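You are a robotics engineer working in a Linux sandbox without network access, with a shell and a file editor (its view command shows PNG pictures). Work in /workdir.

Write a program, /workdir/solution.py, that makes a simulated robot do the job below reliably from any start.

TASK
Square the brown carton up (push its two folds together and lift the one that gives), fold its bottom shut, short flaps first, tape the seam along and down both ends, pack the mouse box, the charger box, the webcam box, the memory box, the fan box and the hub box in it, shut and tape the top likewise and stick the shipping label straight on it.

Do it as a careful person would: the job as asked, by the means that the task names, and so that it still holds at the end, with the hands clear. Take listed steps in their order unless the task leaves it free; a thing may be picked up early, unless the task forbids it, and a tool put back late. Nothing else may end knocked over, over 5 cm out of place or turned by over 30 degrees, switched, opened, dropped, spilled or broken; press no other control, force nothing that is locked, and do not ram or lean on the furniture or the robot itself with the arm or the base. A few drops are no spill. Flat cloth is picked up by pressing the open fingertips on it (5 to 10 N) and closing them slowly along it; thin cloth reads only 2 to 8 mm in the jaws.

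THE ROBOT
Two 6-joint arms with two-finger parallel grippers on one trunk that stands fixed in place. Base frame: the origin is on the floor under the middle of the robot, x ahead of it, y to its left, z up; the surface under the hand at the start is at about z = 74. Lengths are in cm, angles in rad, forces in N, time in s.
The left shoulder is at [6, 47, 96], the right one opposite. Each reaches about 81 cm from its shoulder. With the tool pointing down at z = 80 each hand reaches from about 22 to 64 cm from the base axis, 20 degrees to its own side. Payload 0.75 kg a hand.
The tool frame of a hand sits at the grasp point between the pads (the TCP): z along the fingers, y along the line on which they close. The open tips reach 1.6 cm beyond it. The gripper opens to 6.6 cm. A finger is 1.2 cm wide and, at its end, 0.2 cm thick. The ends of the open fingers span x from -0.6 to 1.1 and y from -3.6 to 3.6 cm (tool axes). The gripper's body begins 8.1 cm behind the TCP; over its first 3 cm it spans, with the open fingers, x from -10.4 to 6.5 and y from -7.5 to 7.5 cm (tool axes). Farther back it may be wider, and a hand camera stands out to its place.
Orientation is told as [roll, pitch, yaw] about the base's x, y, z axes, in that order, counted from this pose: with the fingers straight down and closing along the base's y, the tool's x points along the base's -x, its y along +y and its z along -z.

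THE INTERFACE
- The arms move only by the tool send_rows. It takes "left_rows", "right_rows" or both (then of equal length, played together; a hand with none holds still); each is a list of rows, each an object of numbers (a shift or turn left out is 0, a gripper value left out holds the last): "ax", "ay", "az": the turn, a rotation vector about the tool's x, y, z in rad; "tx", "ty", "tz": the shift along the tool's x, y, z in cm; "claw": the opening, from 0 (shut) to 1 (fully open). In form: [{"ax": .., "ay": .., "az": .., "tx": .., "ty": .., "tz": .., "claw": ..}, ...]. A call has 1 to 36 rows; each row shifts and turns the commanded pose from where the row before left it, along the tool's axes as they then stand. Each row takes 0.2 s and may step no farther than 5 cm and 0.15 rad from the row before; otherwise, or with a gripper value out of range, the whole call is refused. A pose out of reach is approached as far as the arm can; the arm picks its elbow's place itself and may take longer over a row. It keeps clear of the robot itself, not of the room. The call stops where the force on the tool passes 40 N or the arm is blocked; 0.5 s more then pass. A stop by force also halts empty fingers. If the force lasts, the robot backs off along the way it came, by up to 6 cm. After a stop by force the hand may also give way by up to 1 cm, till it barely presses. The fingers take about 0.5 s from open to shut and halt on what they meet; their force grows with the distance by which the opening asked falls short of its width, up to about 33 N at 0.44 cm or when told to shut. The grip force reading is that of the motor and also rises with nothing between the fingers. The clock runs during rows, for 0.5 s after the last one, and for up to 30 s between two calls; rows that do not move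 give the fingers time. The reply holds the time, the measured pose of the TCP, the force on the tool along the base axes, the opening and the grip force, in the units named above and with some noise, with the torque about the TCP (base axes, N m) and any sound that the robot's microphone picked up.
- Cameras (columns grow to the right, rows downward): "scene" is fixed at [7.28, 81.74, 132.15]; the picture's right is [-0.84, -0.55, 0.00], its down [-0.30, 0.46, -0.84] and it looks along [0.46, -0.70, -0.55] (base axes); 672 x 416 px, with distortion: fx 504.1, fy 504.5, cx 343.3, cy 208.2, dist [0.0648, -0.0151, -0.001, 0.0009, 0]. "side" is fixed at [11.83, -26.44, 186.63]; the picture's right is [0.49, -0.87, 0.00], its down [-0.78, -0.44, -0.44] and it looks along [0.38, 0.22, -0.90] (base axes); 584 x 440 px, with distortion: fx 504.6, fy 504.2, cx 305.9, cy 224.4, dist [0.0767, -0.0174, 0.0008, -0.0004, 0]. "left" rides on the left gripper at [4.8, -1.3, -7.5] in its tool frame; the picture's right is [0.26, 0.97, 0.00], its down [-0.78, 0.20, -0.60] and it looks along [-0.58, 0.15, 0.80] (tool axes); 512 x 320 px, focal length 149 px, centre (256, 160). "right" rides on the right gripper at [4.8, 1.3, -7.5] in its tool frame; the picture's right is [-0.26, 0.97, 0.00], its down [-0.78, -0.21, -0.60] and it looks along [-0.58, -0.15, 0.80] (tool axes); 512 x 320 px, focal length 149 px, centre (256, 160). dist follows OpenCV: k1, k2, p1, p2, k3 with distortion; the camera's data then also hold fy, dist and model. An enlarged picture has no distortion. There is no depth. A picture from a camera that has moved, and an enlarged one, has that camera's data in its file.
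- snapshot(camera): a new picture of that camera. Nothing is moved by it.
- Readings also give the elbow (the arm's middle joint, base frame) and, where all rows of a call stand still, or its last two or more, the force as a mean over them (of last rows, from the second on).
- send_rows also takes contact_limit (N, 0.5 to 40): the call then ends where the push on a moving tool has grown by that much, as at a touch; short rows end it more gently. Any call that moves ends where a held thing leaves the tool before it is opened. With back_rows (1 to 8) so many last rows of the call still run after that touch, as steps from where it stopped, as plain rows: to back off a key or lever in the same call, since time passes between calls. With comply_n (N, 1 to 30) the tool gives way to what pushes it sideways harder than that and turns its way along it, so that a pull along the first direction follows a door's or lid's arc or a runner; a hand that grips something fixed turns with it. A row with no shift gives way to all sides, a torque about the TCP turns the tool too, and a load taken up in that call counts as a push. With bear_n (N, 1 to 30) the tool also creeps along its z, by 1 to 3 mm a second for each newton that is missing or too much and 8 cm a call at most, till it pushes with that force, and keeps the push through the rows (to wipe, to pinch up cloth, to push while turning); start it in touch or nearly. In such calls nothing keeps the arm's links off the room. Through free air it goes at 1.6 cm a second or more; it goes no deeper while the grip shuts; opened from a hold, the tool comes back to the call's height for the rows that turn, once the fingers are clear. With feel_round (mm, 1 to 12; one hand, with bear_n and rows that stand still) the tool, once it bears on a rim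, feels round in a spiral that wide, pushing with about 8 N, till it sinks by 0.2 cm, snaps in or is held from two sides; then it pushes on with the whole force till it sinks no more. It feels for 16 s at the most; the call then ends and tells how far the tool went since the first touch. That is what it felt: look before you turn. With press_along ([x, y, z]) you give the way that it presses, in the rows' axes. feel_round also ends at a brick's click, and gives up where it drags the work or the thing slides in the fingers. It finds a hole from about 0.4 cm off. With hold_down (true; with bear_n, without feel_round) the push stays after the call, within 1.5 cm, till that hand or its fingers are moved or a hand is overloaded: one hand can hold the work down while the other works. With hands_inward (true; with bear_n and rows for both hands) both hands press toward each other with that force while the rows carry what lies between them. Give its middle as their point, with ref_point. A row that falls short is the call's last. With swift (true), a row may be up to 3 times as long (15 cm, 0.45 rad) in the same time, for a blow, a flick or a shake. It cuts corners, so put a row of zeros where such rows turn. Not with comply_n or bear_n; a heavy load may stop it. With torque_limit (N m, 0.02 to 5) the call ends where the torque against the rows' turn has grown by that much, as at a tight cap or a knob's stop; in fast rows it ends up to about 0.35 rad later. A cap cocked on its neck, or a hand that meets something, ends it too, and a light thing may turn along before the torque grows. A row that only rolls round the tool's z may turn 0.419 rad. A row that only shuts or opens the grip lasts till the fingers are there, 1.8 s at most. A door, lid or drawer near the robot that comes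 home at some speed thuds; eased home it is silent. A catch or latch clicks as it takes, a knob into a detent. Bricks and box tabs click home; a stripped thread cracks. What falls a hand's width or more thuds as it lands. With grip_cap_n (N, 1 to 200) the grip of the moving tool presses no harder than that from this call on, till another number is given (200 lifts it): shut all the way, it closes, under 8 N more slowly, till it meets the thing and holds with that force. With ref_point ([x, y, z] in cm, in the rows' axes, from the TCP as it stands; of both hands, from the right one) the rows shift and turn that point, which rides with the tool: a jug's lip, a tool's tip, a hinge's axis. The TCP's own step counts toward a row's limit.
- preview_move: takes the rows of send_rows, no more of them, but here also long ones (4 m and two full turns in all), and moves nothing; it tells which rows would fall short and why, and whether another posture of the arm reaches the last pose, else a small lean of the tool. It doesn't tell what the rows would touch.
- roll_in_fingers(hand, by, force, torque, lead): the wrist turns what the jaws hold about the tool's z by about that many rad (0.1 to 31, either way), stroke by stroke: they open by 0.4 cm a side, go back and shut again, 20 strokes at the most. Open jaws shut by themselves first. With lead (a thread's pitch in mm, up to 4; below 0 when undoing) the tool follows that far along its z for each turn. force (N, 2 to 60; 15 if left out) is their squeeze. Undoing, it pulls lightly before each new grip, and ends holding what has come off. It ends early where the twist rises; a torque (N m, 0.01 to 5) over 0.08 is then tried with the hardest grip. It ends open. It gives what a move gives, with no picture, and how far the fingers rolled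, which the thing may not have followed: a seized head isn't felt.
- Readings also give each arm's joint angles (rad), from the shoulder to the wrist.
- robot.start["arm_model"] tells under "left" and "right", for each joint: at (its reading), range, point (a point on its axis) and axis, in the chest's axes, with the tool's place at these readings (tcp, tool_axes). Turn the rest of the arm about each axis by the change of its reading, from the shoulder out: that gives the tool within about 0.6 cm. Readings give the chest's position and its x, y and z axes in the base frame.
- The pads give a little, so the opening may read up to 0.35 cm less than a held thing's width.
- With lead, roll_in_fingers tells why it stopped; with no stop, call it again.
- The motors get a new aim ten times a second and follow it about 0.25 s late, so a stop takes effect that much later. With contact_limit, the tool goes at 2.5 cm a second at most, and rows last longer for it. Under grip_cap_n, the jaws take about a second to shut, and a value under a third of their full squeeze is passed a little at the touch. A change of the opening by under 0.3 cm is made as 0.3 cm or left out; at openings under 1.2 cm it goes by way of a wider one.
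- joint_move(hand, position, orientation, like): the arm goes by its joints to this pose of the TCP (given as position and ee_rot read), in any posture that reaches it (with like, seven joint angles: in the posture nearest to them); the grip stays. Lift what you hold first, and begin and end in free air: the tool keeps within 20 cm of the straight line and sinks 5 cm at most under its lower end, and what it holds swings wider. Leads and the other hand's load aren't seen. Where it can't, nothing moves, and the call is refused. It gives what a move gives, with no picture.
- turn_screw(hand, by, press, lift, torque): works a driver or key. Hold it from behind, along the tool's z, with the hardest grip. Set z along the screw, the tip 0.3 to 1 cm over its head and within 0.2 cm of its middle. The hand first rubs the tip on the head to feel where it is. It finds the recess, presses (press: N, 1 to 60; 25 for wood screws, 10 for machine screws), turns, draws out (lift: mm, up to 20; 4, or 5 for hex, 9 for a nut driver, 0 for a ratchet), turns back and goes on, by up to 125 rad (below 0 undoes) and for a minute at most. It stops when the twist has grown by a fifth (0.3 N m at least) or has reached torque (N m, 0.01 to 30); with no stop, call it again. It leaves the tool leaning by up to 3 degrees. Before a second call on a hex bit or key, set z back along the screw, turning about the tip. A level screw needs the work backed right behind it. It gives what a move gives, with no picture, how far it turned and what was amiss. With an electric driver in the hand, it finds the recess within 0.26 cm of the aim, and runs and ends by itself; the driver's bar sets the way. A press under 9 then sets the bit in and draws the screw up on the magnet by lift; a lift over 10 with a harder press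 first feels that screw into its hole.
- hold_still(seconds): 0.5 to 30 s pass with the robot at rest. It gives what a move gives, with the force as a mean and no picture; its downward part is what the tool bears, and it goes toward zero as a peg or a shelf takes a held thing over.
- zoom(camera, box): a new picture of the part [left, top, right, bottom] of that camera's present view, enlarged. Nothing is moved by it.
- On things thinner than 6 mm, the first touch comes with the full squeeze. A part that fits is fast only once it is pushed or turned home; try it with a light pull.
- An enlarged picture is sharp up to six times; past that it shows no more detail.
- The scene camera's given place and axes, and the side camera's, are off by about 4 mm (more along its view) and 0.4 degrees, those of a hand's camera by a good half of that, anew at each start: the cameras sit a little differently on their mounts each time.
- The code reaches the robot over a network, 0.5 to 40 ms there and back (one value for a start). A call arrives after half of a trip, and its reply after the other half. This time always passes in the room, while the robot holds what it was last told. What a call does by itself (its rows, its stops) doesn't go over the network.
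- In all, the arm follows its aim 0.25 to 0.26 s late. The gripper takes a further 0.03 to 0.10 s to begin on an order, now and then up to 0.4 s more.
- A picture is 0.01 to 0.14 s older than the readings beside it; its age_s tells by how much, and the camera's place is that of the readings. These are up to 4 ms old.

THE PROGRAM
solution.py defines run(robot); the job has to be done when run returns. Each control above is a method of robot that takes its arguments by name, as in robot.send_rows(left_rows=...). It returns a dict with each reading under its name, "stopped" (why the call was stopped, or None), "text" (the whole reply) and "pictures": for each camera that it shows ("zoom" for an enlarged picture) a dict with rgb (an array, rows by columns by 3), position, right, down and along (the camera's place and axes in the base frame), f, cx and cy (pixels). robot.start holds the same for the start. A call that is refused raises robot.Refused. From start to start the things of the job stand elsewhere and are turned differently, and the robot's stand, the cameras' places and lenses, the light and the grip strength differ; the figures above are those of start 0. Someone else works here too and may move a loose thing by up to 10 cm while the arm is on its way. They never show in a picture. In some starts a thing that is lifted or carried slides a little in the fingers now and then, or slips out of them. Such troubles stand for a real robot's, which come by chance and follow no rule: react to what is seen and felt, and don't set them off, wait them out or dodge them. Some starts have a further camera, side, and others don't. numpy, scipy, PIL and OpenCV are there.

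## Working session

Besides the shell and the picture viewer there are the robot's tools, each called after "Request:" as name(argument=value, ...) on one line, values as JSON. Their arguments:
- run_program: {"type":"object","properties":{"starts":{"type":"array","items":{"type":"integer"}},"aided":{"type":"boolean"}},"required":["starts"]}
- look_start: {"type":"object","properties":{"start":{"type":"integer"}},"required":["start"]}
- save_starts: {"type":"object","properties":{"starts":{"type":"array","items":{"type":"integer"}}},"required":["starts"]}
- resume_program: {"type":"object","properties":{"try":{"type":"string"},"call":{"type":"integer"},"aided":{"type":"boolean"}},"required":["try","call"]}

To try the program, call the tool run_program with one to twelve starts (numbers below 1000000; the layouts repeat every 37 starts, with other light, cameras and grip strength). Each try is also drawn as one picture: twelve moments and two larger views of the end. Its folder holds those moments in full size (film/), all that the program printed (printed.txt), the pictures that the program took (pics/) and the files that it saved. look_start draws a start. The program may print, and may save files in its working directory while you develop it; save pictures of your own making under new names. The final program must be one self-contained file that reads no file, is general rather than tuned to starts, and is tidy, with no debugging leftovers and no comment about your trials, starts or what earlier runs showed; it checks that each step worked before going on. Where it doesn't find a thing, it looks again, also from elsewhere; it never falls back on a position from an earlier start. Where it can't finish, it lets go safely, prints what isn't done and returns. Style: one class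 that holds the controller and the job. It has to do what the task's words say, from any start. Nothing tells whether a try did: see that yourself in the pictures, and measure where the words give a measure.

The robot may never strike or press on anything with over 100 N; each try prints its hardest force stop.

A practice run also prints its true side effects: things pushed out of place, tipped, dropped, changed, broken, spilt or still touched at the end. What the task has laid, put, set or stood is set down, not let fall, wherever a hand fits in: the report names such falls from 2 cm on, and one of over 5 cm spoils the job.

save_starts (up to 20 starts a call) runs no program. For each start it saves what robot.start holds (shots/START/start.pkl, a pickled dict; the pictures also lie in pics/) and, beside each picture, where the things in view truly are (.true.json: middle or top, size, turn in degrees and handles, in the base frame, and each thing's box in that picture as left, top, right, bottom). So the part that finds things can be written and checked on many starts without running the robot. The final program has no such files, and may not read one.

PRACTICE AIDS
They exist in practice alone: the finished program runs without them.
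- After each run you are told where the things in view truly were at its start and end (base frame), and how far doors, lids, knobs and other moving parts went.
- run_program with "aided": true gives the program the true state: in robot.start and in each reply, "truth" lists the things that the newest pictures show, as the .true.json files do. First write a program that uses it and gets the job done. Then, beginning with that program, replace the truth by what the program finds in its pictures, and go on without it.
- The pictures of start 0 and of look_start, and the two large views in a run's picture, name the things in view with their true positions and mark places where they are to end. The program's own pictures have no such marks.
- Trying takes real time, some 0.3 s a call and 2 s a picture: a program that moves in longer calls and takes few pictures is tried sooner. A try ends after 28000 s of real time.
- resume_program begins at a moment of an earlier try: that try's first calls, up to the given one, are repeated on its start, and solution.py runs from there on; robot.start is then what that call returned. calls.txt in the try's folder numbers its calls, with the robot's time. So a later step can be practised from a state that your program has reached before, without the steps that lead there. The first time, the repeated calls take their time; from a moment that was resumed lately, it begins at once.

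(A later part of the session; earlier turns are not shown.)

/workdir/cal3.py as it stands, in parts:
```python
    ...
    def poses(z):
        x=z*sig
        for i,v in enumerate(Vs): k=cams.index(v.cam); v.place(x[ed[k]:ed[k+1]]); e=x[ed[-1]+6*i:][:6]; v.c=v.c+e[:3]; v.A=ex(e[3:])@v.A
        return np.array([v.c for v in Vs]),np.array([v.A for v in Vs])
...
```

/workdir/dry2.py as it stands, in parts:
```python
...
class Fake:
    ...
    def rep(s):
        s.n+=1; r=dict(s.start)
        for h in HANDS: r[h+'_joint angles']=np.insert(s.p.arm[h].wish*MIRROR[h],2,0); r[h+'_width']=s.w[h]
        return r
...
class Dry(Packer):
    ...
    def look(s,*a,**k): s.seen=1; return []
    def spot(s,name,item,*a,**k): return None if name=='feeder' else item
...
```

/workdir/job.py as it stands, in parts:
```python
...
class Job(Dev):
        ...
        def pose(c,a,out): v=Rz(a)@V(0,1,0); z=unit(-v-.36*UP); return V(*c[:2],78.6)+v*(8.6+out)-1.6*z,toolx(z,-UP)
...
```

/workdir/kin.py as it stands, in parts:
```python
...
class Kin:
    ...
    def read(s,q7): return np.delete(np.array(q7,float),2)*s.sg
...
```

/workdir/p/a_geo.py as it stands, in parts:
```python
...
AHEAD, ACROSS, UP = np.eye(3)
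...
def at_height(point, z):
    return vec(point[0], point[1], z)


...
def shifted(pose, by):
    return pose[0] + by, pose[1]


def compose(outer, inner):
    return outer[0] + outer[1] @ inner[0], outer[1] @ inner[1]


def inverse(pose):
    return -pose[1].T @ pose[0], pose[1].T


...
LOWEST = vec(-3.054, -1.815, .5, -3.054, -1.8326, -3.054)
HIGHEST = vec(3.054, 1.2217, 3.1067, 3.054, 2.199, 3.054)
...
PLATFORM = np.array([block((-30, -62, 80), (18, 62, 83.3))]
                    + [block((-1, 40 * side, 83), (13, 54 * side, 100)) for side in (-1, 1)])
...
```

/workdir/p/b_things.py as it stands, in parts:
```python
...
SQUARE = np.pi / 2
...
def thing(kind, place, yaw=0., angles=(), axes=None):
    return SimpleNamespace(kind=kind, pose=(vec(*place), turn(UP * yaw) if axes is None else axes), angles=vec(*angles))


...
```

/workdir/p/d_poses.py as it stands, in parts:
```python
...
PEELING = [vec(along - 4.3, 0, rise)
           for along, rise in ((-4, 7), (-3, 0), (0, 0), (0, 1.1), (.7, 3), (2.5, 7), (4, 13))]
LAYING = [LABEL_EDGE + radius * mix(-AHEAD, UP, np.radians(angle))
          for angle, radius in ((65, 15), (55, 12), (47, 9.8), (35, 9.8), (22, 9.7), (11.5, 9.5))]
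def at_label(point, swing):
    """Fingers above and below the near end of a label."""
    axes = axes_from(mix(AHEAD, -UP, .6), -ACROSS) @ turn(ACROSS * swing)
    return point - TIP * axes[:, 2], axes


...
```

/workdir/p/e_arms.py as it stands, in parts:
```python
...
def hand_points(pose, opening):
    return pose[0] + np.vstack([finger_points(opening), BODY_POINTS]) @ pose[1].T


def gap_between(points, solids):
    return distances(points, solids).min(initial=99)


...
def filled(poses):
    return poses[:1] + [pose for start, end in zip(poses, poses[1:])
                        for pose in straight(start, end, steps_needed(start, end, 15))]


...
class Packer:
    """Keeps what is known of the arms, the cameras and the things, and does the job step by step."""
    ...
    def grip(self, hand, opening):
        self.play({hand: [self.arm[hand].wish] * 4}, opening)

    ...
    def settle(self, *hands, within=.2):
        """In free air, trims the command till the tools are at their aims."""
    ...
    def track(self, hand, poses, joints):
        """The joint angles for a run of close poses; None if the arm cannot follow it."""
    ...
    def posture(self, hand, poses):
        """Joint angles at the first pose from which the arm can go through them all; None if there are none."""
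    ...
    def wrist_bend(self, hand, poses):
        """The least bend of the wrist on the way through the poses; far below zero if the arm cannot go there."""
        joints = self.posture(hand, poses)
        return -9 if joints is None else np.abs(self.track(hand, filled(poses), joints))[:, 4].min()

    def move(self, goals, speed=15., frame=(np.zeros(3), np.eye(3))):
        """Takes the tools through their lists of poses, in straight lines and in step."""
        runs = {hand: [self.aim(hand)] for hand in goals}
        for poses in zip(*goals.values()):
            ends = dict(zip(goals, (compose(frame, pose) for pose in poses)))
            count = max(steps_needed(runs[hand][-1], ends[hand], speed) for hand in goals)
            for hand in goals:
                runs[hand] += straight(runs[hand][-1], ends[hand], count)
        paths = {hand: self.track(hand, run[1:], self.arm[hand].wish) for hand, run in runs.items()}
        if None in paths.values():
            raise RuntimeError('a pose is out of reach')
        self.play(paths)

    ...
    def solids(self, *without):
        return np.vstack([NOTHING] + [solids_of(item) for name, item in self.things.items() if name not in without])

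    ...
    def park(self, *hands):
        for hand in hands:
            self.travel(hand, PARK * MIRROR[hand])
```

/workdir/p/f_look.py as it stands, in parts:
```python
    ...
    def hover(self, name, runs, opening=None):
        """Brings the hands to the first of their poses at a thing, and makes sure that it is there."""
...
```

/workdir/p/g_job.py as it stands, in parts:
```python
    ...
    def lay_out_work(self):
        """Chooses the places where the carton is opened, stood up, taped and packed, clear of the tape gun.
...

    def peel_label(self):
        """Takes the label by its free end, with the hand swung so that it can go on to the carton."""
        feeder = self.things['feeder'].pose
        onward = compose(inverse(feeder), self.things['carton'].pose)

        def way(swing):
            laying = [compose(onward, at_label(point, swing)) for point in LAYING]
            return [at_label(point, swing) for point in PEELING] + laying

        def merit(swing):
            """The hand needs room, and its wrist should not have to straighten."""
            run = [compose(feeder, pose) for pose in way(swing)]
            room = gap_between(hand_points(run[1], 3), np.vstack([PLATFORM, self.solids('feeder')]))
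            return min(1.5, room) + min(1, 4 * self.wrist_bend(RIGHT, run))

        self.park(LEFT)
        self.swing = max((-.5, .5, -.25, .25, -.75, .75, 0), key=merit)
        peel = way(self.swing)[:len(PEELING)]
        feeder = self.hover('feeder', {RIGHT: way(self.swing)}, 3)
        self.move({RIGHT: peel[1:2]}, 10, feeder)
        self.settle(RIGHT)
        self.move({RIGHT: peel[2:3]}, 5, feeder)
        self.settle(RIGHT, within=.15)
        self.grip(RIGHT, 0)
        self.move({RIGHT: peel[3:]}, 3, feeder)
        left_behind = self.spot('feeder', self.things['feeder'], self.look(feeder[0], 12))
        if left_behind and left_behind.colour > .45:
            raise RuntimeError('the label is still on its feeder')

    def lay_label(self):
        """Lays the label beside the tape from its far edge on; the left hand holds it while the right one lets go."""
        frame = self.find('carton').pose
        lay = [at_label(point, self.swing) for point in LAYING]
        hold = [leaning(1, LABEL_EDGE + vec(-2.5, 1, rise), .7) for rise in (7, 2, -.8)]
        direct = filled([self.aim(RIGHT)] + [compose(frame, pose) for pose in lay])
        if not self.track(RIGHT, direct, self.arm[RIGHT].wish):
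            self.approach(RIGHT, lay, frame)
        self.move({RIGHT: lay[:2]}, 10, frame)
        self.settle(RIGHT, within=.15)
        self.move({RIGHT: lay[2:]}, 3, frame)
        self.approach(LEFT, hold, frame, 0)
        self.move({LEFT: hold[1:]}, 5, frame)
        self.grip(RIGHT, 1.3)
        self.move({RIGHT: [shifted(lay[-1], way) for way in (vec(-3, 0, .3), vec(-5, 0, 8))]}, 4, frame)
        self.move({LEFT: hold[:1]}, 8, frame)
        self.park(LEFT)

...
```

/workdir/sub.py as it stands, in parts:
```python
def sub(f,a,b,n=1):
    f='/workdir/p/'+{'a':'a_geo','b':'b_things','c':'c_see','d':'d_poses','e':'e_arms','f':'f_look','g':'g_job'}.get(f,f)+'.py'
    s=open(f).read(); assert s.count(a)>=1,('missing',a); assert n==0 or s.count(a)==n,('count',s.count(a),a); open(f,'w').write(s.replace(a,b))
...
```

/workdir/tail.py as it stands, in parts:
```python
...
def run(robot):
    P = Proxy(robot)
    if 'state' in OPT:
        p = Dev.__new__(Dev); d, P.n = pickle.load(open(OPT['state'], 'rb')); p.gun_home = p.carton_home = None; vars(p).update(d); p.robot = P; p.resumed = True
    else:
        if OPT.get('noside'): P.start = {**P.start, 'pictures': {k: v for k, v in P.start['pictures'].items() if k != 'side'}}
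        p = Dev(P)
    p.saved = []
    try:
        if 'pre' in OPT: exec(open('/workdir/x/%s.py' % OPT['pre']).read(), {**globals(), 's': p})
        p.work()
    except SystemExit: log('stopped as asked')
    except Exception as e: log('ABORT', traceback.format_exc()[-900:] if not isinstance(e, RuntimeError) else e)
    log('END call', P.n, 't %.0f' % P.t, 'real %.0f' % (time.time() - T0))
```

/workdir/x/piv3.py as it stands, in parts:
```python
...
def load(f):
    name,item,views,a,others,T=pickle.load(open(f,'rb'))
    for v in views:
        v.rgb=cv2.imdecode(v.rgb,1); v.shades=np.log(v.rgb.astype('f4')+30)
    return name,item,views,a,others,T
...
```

```bash
cd /workdir && cat sub.py; grep -n "wrist_bend\|self.swing" p/*.py; cat > x/peel2.py <<'EOF'
import glob,pickle,sys
exec(''.join(open(f).read() for f in sorted(glob.glob('/workdir/p/[a-z]_*.py'))))
np.set_printoptions(precision=2,suppress=True,linewidth=170)
LAY=pickle.load(open('st/layouts.pkl','rb'))
class R: pass
r=R(); r.start=pickle.load(open('/workdir/shots/0/start.pkl','rb'))
s=Packer(r)
for n in range(37):
    s.things=dict(LAY[n]); s.wood_end=62; s.lay_out_work()
    s.things={'feeder':s.things['feeder'],'gun':thing('gun',s.gun_home[0],axes=s.gun_home[1]),'carton':thing('crate',at_height(s.tape_place,79.2),0,(0,SQUARE,SQUARE,SQUARE,SQUARE))}
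    feeder=s.things['feeder'].pose; onward=compose(inverse(feeder),s.things['carton'].pose)
    D={}
    for swing in (-.5, .5, -.25, .25, -.75, .75, 0):
        run=[compose(feeder,p) for p in [at_label(p,swing) for p in PEELING]+[compose(onward,at_label(p,swing)) for p in LAYING]]
        room=gap_between(hand_points(run[1],3),np.vstack([PLATFORM,s.solids('feeder')]))
        j=s.posture(RIGHT,run)
        if j is None: continue
        P=np.array(s.track(RIGHT,filled(run),j))
        D[swing]=room,np.abs(P[:,4]).min(),np.minimum(P-LOWEST,HIGHEST-P).min()
    old=max(D,key=lambda k:min(1.5,D[k][0])+min(1,4*D[k][1]))
    new=max(D,key=lambda k:min(1.5,D[k][0])+min(1,4*D[k][1],3.3*D[k][2]))
    new2=max(D,key=lambda k:min(1.5,D[k][0])+min(1.2,4*D[k][1],4*D[k][2]))
    print(n,'old',old,np.array(D[old]),'| new',*((new,np.array(D[new])) if new!=old else ()),'| new2',*((new2,np.array(D[new2])) if new2!=old else ()))
EOF
python3 x/peel2.py
```

```text
def sub(f,a,b,n=1):
    f='/workdir/p/'+{'a':'a_geo','b':'b_things','c':'c_see','d':'d_poses','e':'e_arms','f':'f_look','g':'g_job'}.get(f,f)+'.py'
    s=open(f).read(); assert s.count(a)>=1,('missing',a); assert n==0 or s.count(a)==n,('count',s.count(a),a); open(f,'w').write(s.replace(a,b))
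def rep(f,a,z,b):
    """replace from a up to (not including) z"""
    f='/workdir/p/'+{'a':'a_geo','b':'b_things','c':'c_see','d':'d_poses','e':'e_arms','f':'f_look','g':'g_job'}.get(f,f)+'.py'
    s=open(f).read(); assert s.count(a)==1,(s.count(a),a); i=s.index(a); j=s.index(z,i+1) if z else len(s); open(f,'w').write(s[:i]+b+s[j:])
p/e_arms.py:64:        self.wood_end = self.carton_home = self.gun_home = self.taken_from = self.handle_width = self.swing = None
p/e_arms.py:191:    def wrist_bend(self, hand, poses):
p/g_job.py:32:        if self.wrist_bend(hand, [shifted(pose, 8 * UP), shifted(farther, 8 * UP), farther, pose]) < .18:
p/g_job.py:737:            return min(1.5, room) + min(1, 4 * self.wrist_bend(RIGHT, run))
p/g_job.py:740:        self.swing = max((-.5, .5, -.25, .25, -.75, .75, 0), key=merit)
p/g_job.py:741:        peel = way(self.swing)[:len(PEELING)]
p/g_job.py:742:        feeder = self.hover('feeder', {RIGHT: way(self.swing)}, 3)
p/g_job.py:756:        lay = [at_label(point, self.swing) for point in LAYING]
0 old 0.5 [5.09 0.58 0.33] | new | new2
1 old 0.5 [4.1  0.66 0.45] | new | new2
2 old 0.5 [8.08 0.54 0.46] | new | new2
3 old 0.5 [2.37 0.99 0.49] | new | new2
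4 old 0.25 [1.88 0.31 0.57] | new | new2
5 old 0.5 [3.86 0.49 0.39] | new | new2
6 old 0.5 [3.72 0.93 0.49] | new | new2
7 old -0.75 [3.61 0.26 0.5 ] | new | new2
8 old 0.5 [3.56 0.84 0.49] | new | new2
9 old 0.5 [4.99 1.   0.42] | new | new2
10 old 0.5 [3.86 0.85 0.46] | new | new2
11 old 0.5 [3.72 0.93 0.49] | new | new2
12 old 0.5 [3.01 1.   0.44] | new | new2
13 old 0.5 [3.74 0.93 0.49] | new | new2
14 old -0.75 [8.22 0.26 0.66] | new | new2 0 [2.8  0.5  0.73]
15 old 0.5 [3.04 0.9  0.49] | new | new2
16 old 0.5 [3.4  0.93 0.49] | new | new2
17 old 0.5 [3.01 0.75 0.49] | new | new2
18 old -0.75 [19.21  0.26  0.13] | new | new2
19 old -0.5 [1.51 0.26 0.24] | new 0.5 [2.31 1.2  0.46] | new2 0.5 [2.31 1.2  0.46]
20 old 0.5 [4.62 0.45 0.3 ] | new -0.75 [10.99  0.26  0.46] | new2
21 old 0.5 [3.01 1.02 0.47] | new | new2
22 old 0.5 [3.82 0.63 0.49] | new | new2
23 old 0.5 [8.96 0.35 0.22] | new -0.75 [16.7   0.26  0.43] | new2 0.75 [5.64 0.71 0.27]
24 old 0.5 [5.62 0.64 0.49] | new | new2
25 old 0.5 [2.17 0.92 0.49] | new | new2
26 old 0.5 [3.73 0.81 0.49] | new | new2
27 old -0.75 [8.42 0.26 0.59] | new | new2 0 [3.37 0.53 0.73]
28 old -0.25 [3.7  0.27 0.64] | new | new2 0.25 [1.74 0.9  0.52]
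29 old 0.75 [1.4  1.26 0.27] | new | new2
30 old -0.5 [1.67 0.29 0.19] | new -0.25 [3.39 0.51 0.44] | new2 -0.25 [3.39 0.51 0.44]
31 old 0.25 [2.43 0.84 0.61] | new | new2
32 old 0.5 [3.45 0.89 0.49] | new | new2
33 old 0.5 [3.72 0.74 0.49] | new | new2
34 old 0.5 [3.72 0.93 0.49] | new | new2
35 old 0.5 [2.95 0.9  0.49] | new | new2
36 old -0.75 [0.78 0.26 0.44] | new | new2
```

```bash
cd /workdir && python3 x/peel.py 18 23; PYTHONPATH=. python3 - <<'EOF'
from sub import *
rep('e','    def wrist_bend(','    def move(self','''    def leeway(self, hand, poses):
        """The least bend of the wrist, and the least room of a joint from its stops, on the way through the poses.

        Both are far below zero if the arm cannot go there.
        """
        joints = self.posture(hand, poses)
        if joints is None:
            return -9, -9
        path = np.array(self.track(hand, filled(poses), joints))
        return np.abs(path[:, 4]).min(), np.min([path - LOWEST, HIGHEST - path])

''')
sub('g','if self.wrist_bend(hand, [shifted(pose, 8 * UP), shifted(farther, 8 * UP), farther, pose]) < .18:','if self.leeway(hand, [shifted(pose, 8 * UP), shifted(farther, 8 * UP), farther, pose])[0] < .18:')
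rep('g','    def peel_label(self):','    def lay_label(self):','''    def take_label(self):
        """Takes the label by its free end and draws it off, with the hand swung so that it can go on to the carton."""
        feeder = self.things['feeder'].pose
        onward = compose(inverse(feeder), self.things['carton'].pose)

        def way(swing):
            laying = [compose(onward, at_label(point, swing)) for point in LAYING]
            return [at_label(point, swing) for point in PEELING] + laying

        def merit(swing):
            run = [compose(feeder, pose) for pose in way(swing)]
            room = gap_between(hand_points(run[1], 3), np.vstack([PLATFORM, self.solids('feeder')]))
            return min(1.5, room) + min(1, 4 * min(self.leeway(RIGHT, run)))

        self.park(LEFT)
        swing = max((-.5, .5, -.25, .25, -.75, .75, 0), key=merit)
        peel = way(swing)[:len(PEELING)]
        feeder = self.hover('feeder', {RIGHT: way(swing)}, 3)
        self.move({RIGHT: peel[1:2]}, 10, feeder)
        self.settle(RIGHT)
        self.move({RIGHT: peel[2:3]}, 5, feeder)
        self.settle(RIGHT, within=.15)
        self.grip(RIGHT, 0)
        self.label_swing = swing
        self.move({RIGHT: peel[3:]}, 3, feeder)

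    def peel_label(self):
        if self.label_swing is None:
            self.take_label()
        left_behind = self.spot('feeder', self.things['feeder'], self.look(self.things['feeder'].pose[0], 12))
        if left_behind and left_behind.colour > .45:
            self.label_swing = None
            raise RuntimeError('the label is still on its feeder')

''')
sub('g','at_label(point, self.swing)','at_label(point, self.label_swing)')
sub('e','''        self.wood_end = self.carton_home = self.gun_home = self.taken_from = self.handle_width = self.swing = None
''','''        self.wood_end = self.carton_home = self.gun_home = None
        self.taken_from = self.handle_width = self.label_swing = None
''')
sub('/workdir/tail'.replace('/workdir/','../'),"p.gun_home = p.carton_home = None;","p.gun_home = p.carton_home = None; p.label_swing = d.get('swing');")
EOF
awk 'length>120' p/*.py; python3 dry2.py 30 18 23 19
```

```text
18 [ 54.1 -50.1  81.5] 36.0
  -0.75 room 19.2 q5min 0.26 margin [2.08 0.33 0.69 0.84 0.13 1.78] q4 [-2.22 -2.19 -2.15 -2.11  0.18] q5 [-1.69 -1.59 -1.63 -1.71 -0.73]
  -0.5 room 16.8 none
  -0.25 room 14.7 none
  0 room 13.1 none
  0.25 room 10.8 none
  0.5 room 8.9 none
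  0.75 room 8.0 none
23 [ 54.4 -45.6  81.5] 23.0
  -0.75 room 16.7 q5min 0.26 margin [2.08 0.49 0.69 1.04 0.43 1.78] q4 [-2.01 -1.94 -1.95 -1.93  0.18] q5 [-1.4  -1.31 -1.36 -1.33 -0.73]
  -0.5 room 15.0 q5min 0.15 margin [1.92 0.63 0.74 1.14 0.69 0.58] q4 [-1.88 -1.75 -1.83 -1.86  0.86] q5 [-1.14 -1.06 -1.08 -1.04 -0.64]
  -0.25 room 13.5 none
  0 room 11.9 none
  0.25 room 10.6 q5min 0.13 margin [1.73 0.65 0.56 0.94 0.49 0.08] q4 [-0.5  -0.25 -0.33  0.1   2.05] q5 [-0.47 -0.66 -0.37 -0.13 -1.23]
  0.5 room 9.0 q5min 0.35 margin [1.74 0.49 0.53 0.22 0.56 1.88] q4 [-2.73 -2.76 -2.54 -1.94 -0.97] q5 [0.58 0.78 0.52 0.44 1.51]
  0.75 room 5.6 q5min 0.71 margin [1.77 0.31 0.5  0.71 0.27 2.07] q4 [-2.2  -2.29 -2.08 -1.73 -0.91] q5 [0.84 0.95 0.79 0.79 1.8 ]
30 ok y0 21 calls 541 rows 3242 22s bend_past_square/l/table:0.3@1688 bend_past_square/l/plat:0.2@1688
18 ok y0 13 calls 570 rows 3365 27s bend_past_square/l/table:0.3@1688 bend_past_square/l/plat:0.2@1688
23 ok y0 17 calls 568 rows 3304 25s bend_past_square/l/table:0.3@1688 bend_past_square/l/plat:0.2@1688
19 ok y0 21 calls 528 rows 3193 21s break_open/l/webcam:0.0@1671 bend_past_square/l/table:0.3@1688 bend_past_square/l/plat:0.2@1688
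```

```bash
cd /workdir; ./build v=0; cat sm
```

```text
#!/bin/bash
# summary of all starts of the newest (or given) run
R=${1:-$(ls -t /workdir/runs | head -1 | cut -d_ -f1)}
for d in $(ls -d /workdir/runs/${R}_* | sort -t_ -k2.6n); do echo "== $(basename $d): $(grep STEP $d/log.txt | tail -1 | cut -c1-60) | $(tail -1 $d/log.txt | cut -c1-60)"; grep -E "ERROR|STOPPED|REFUSED|MISS|NOTHING|Traceback|Error:|out of reach" $d/log.txt | grep -v ABORT | cut -c1-${W:-230} | head -${N:-6}; done
```

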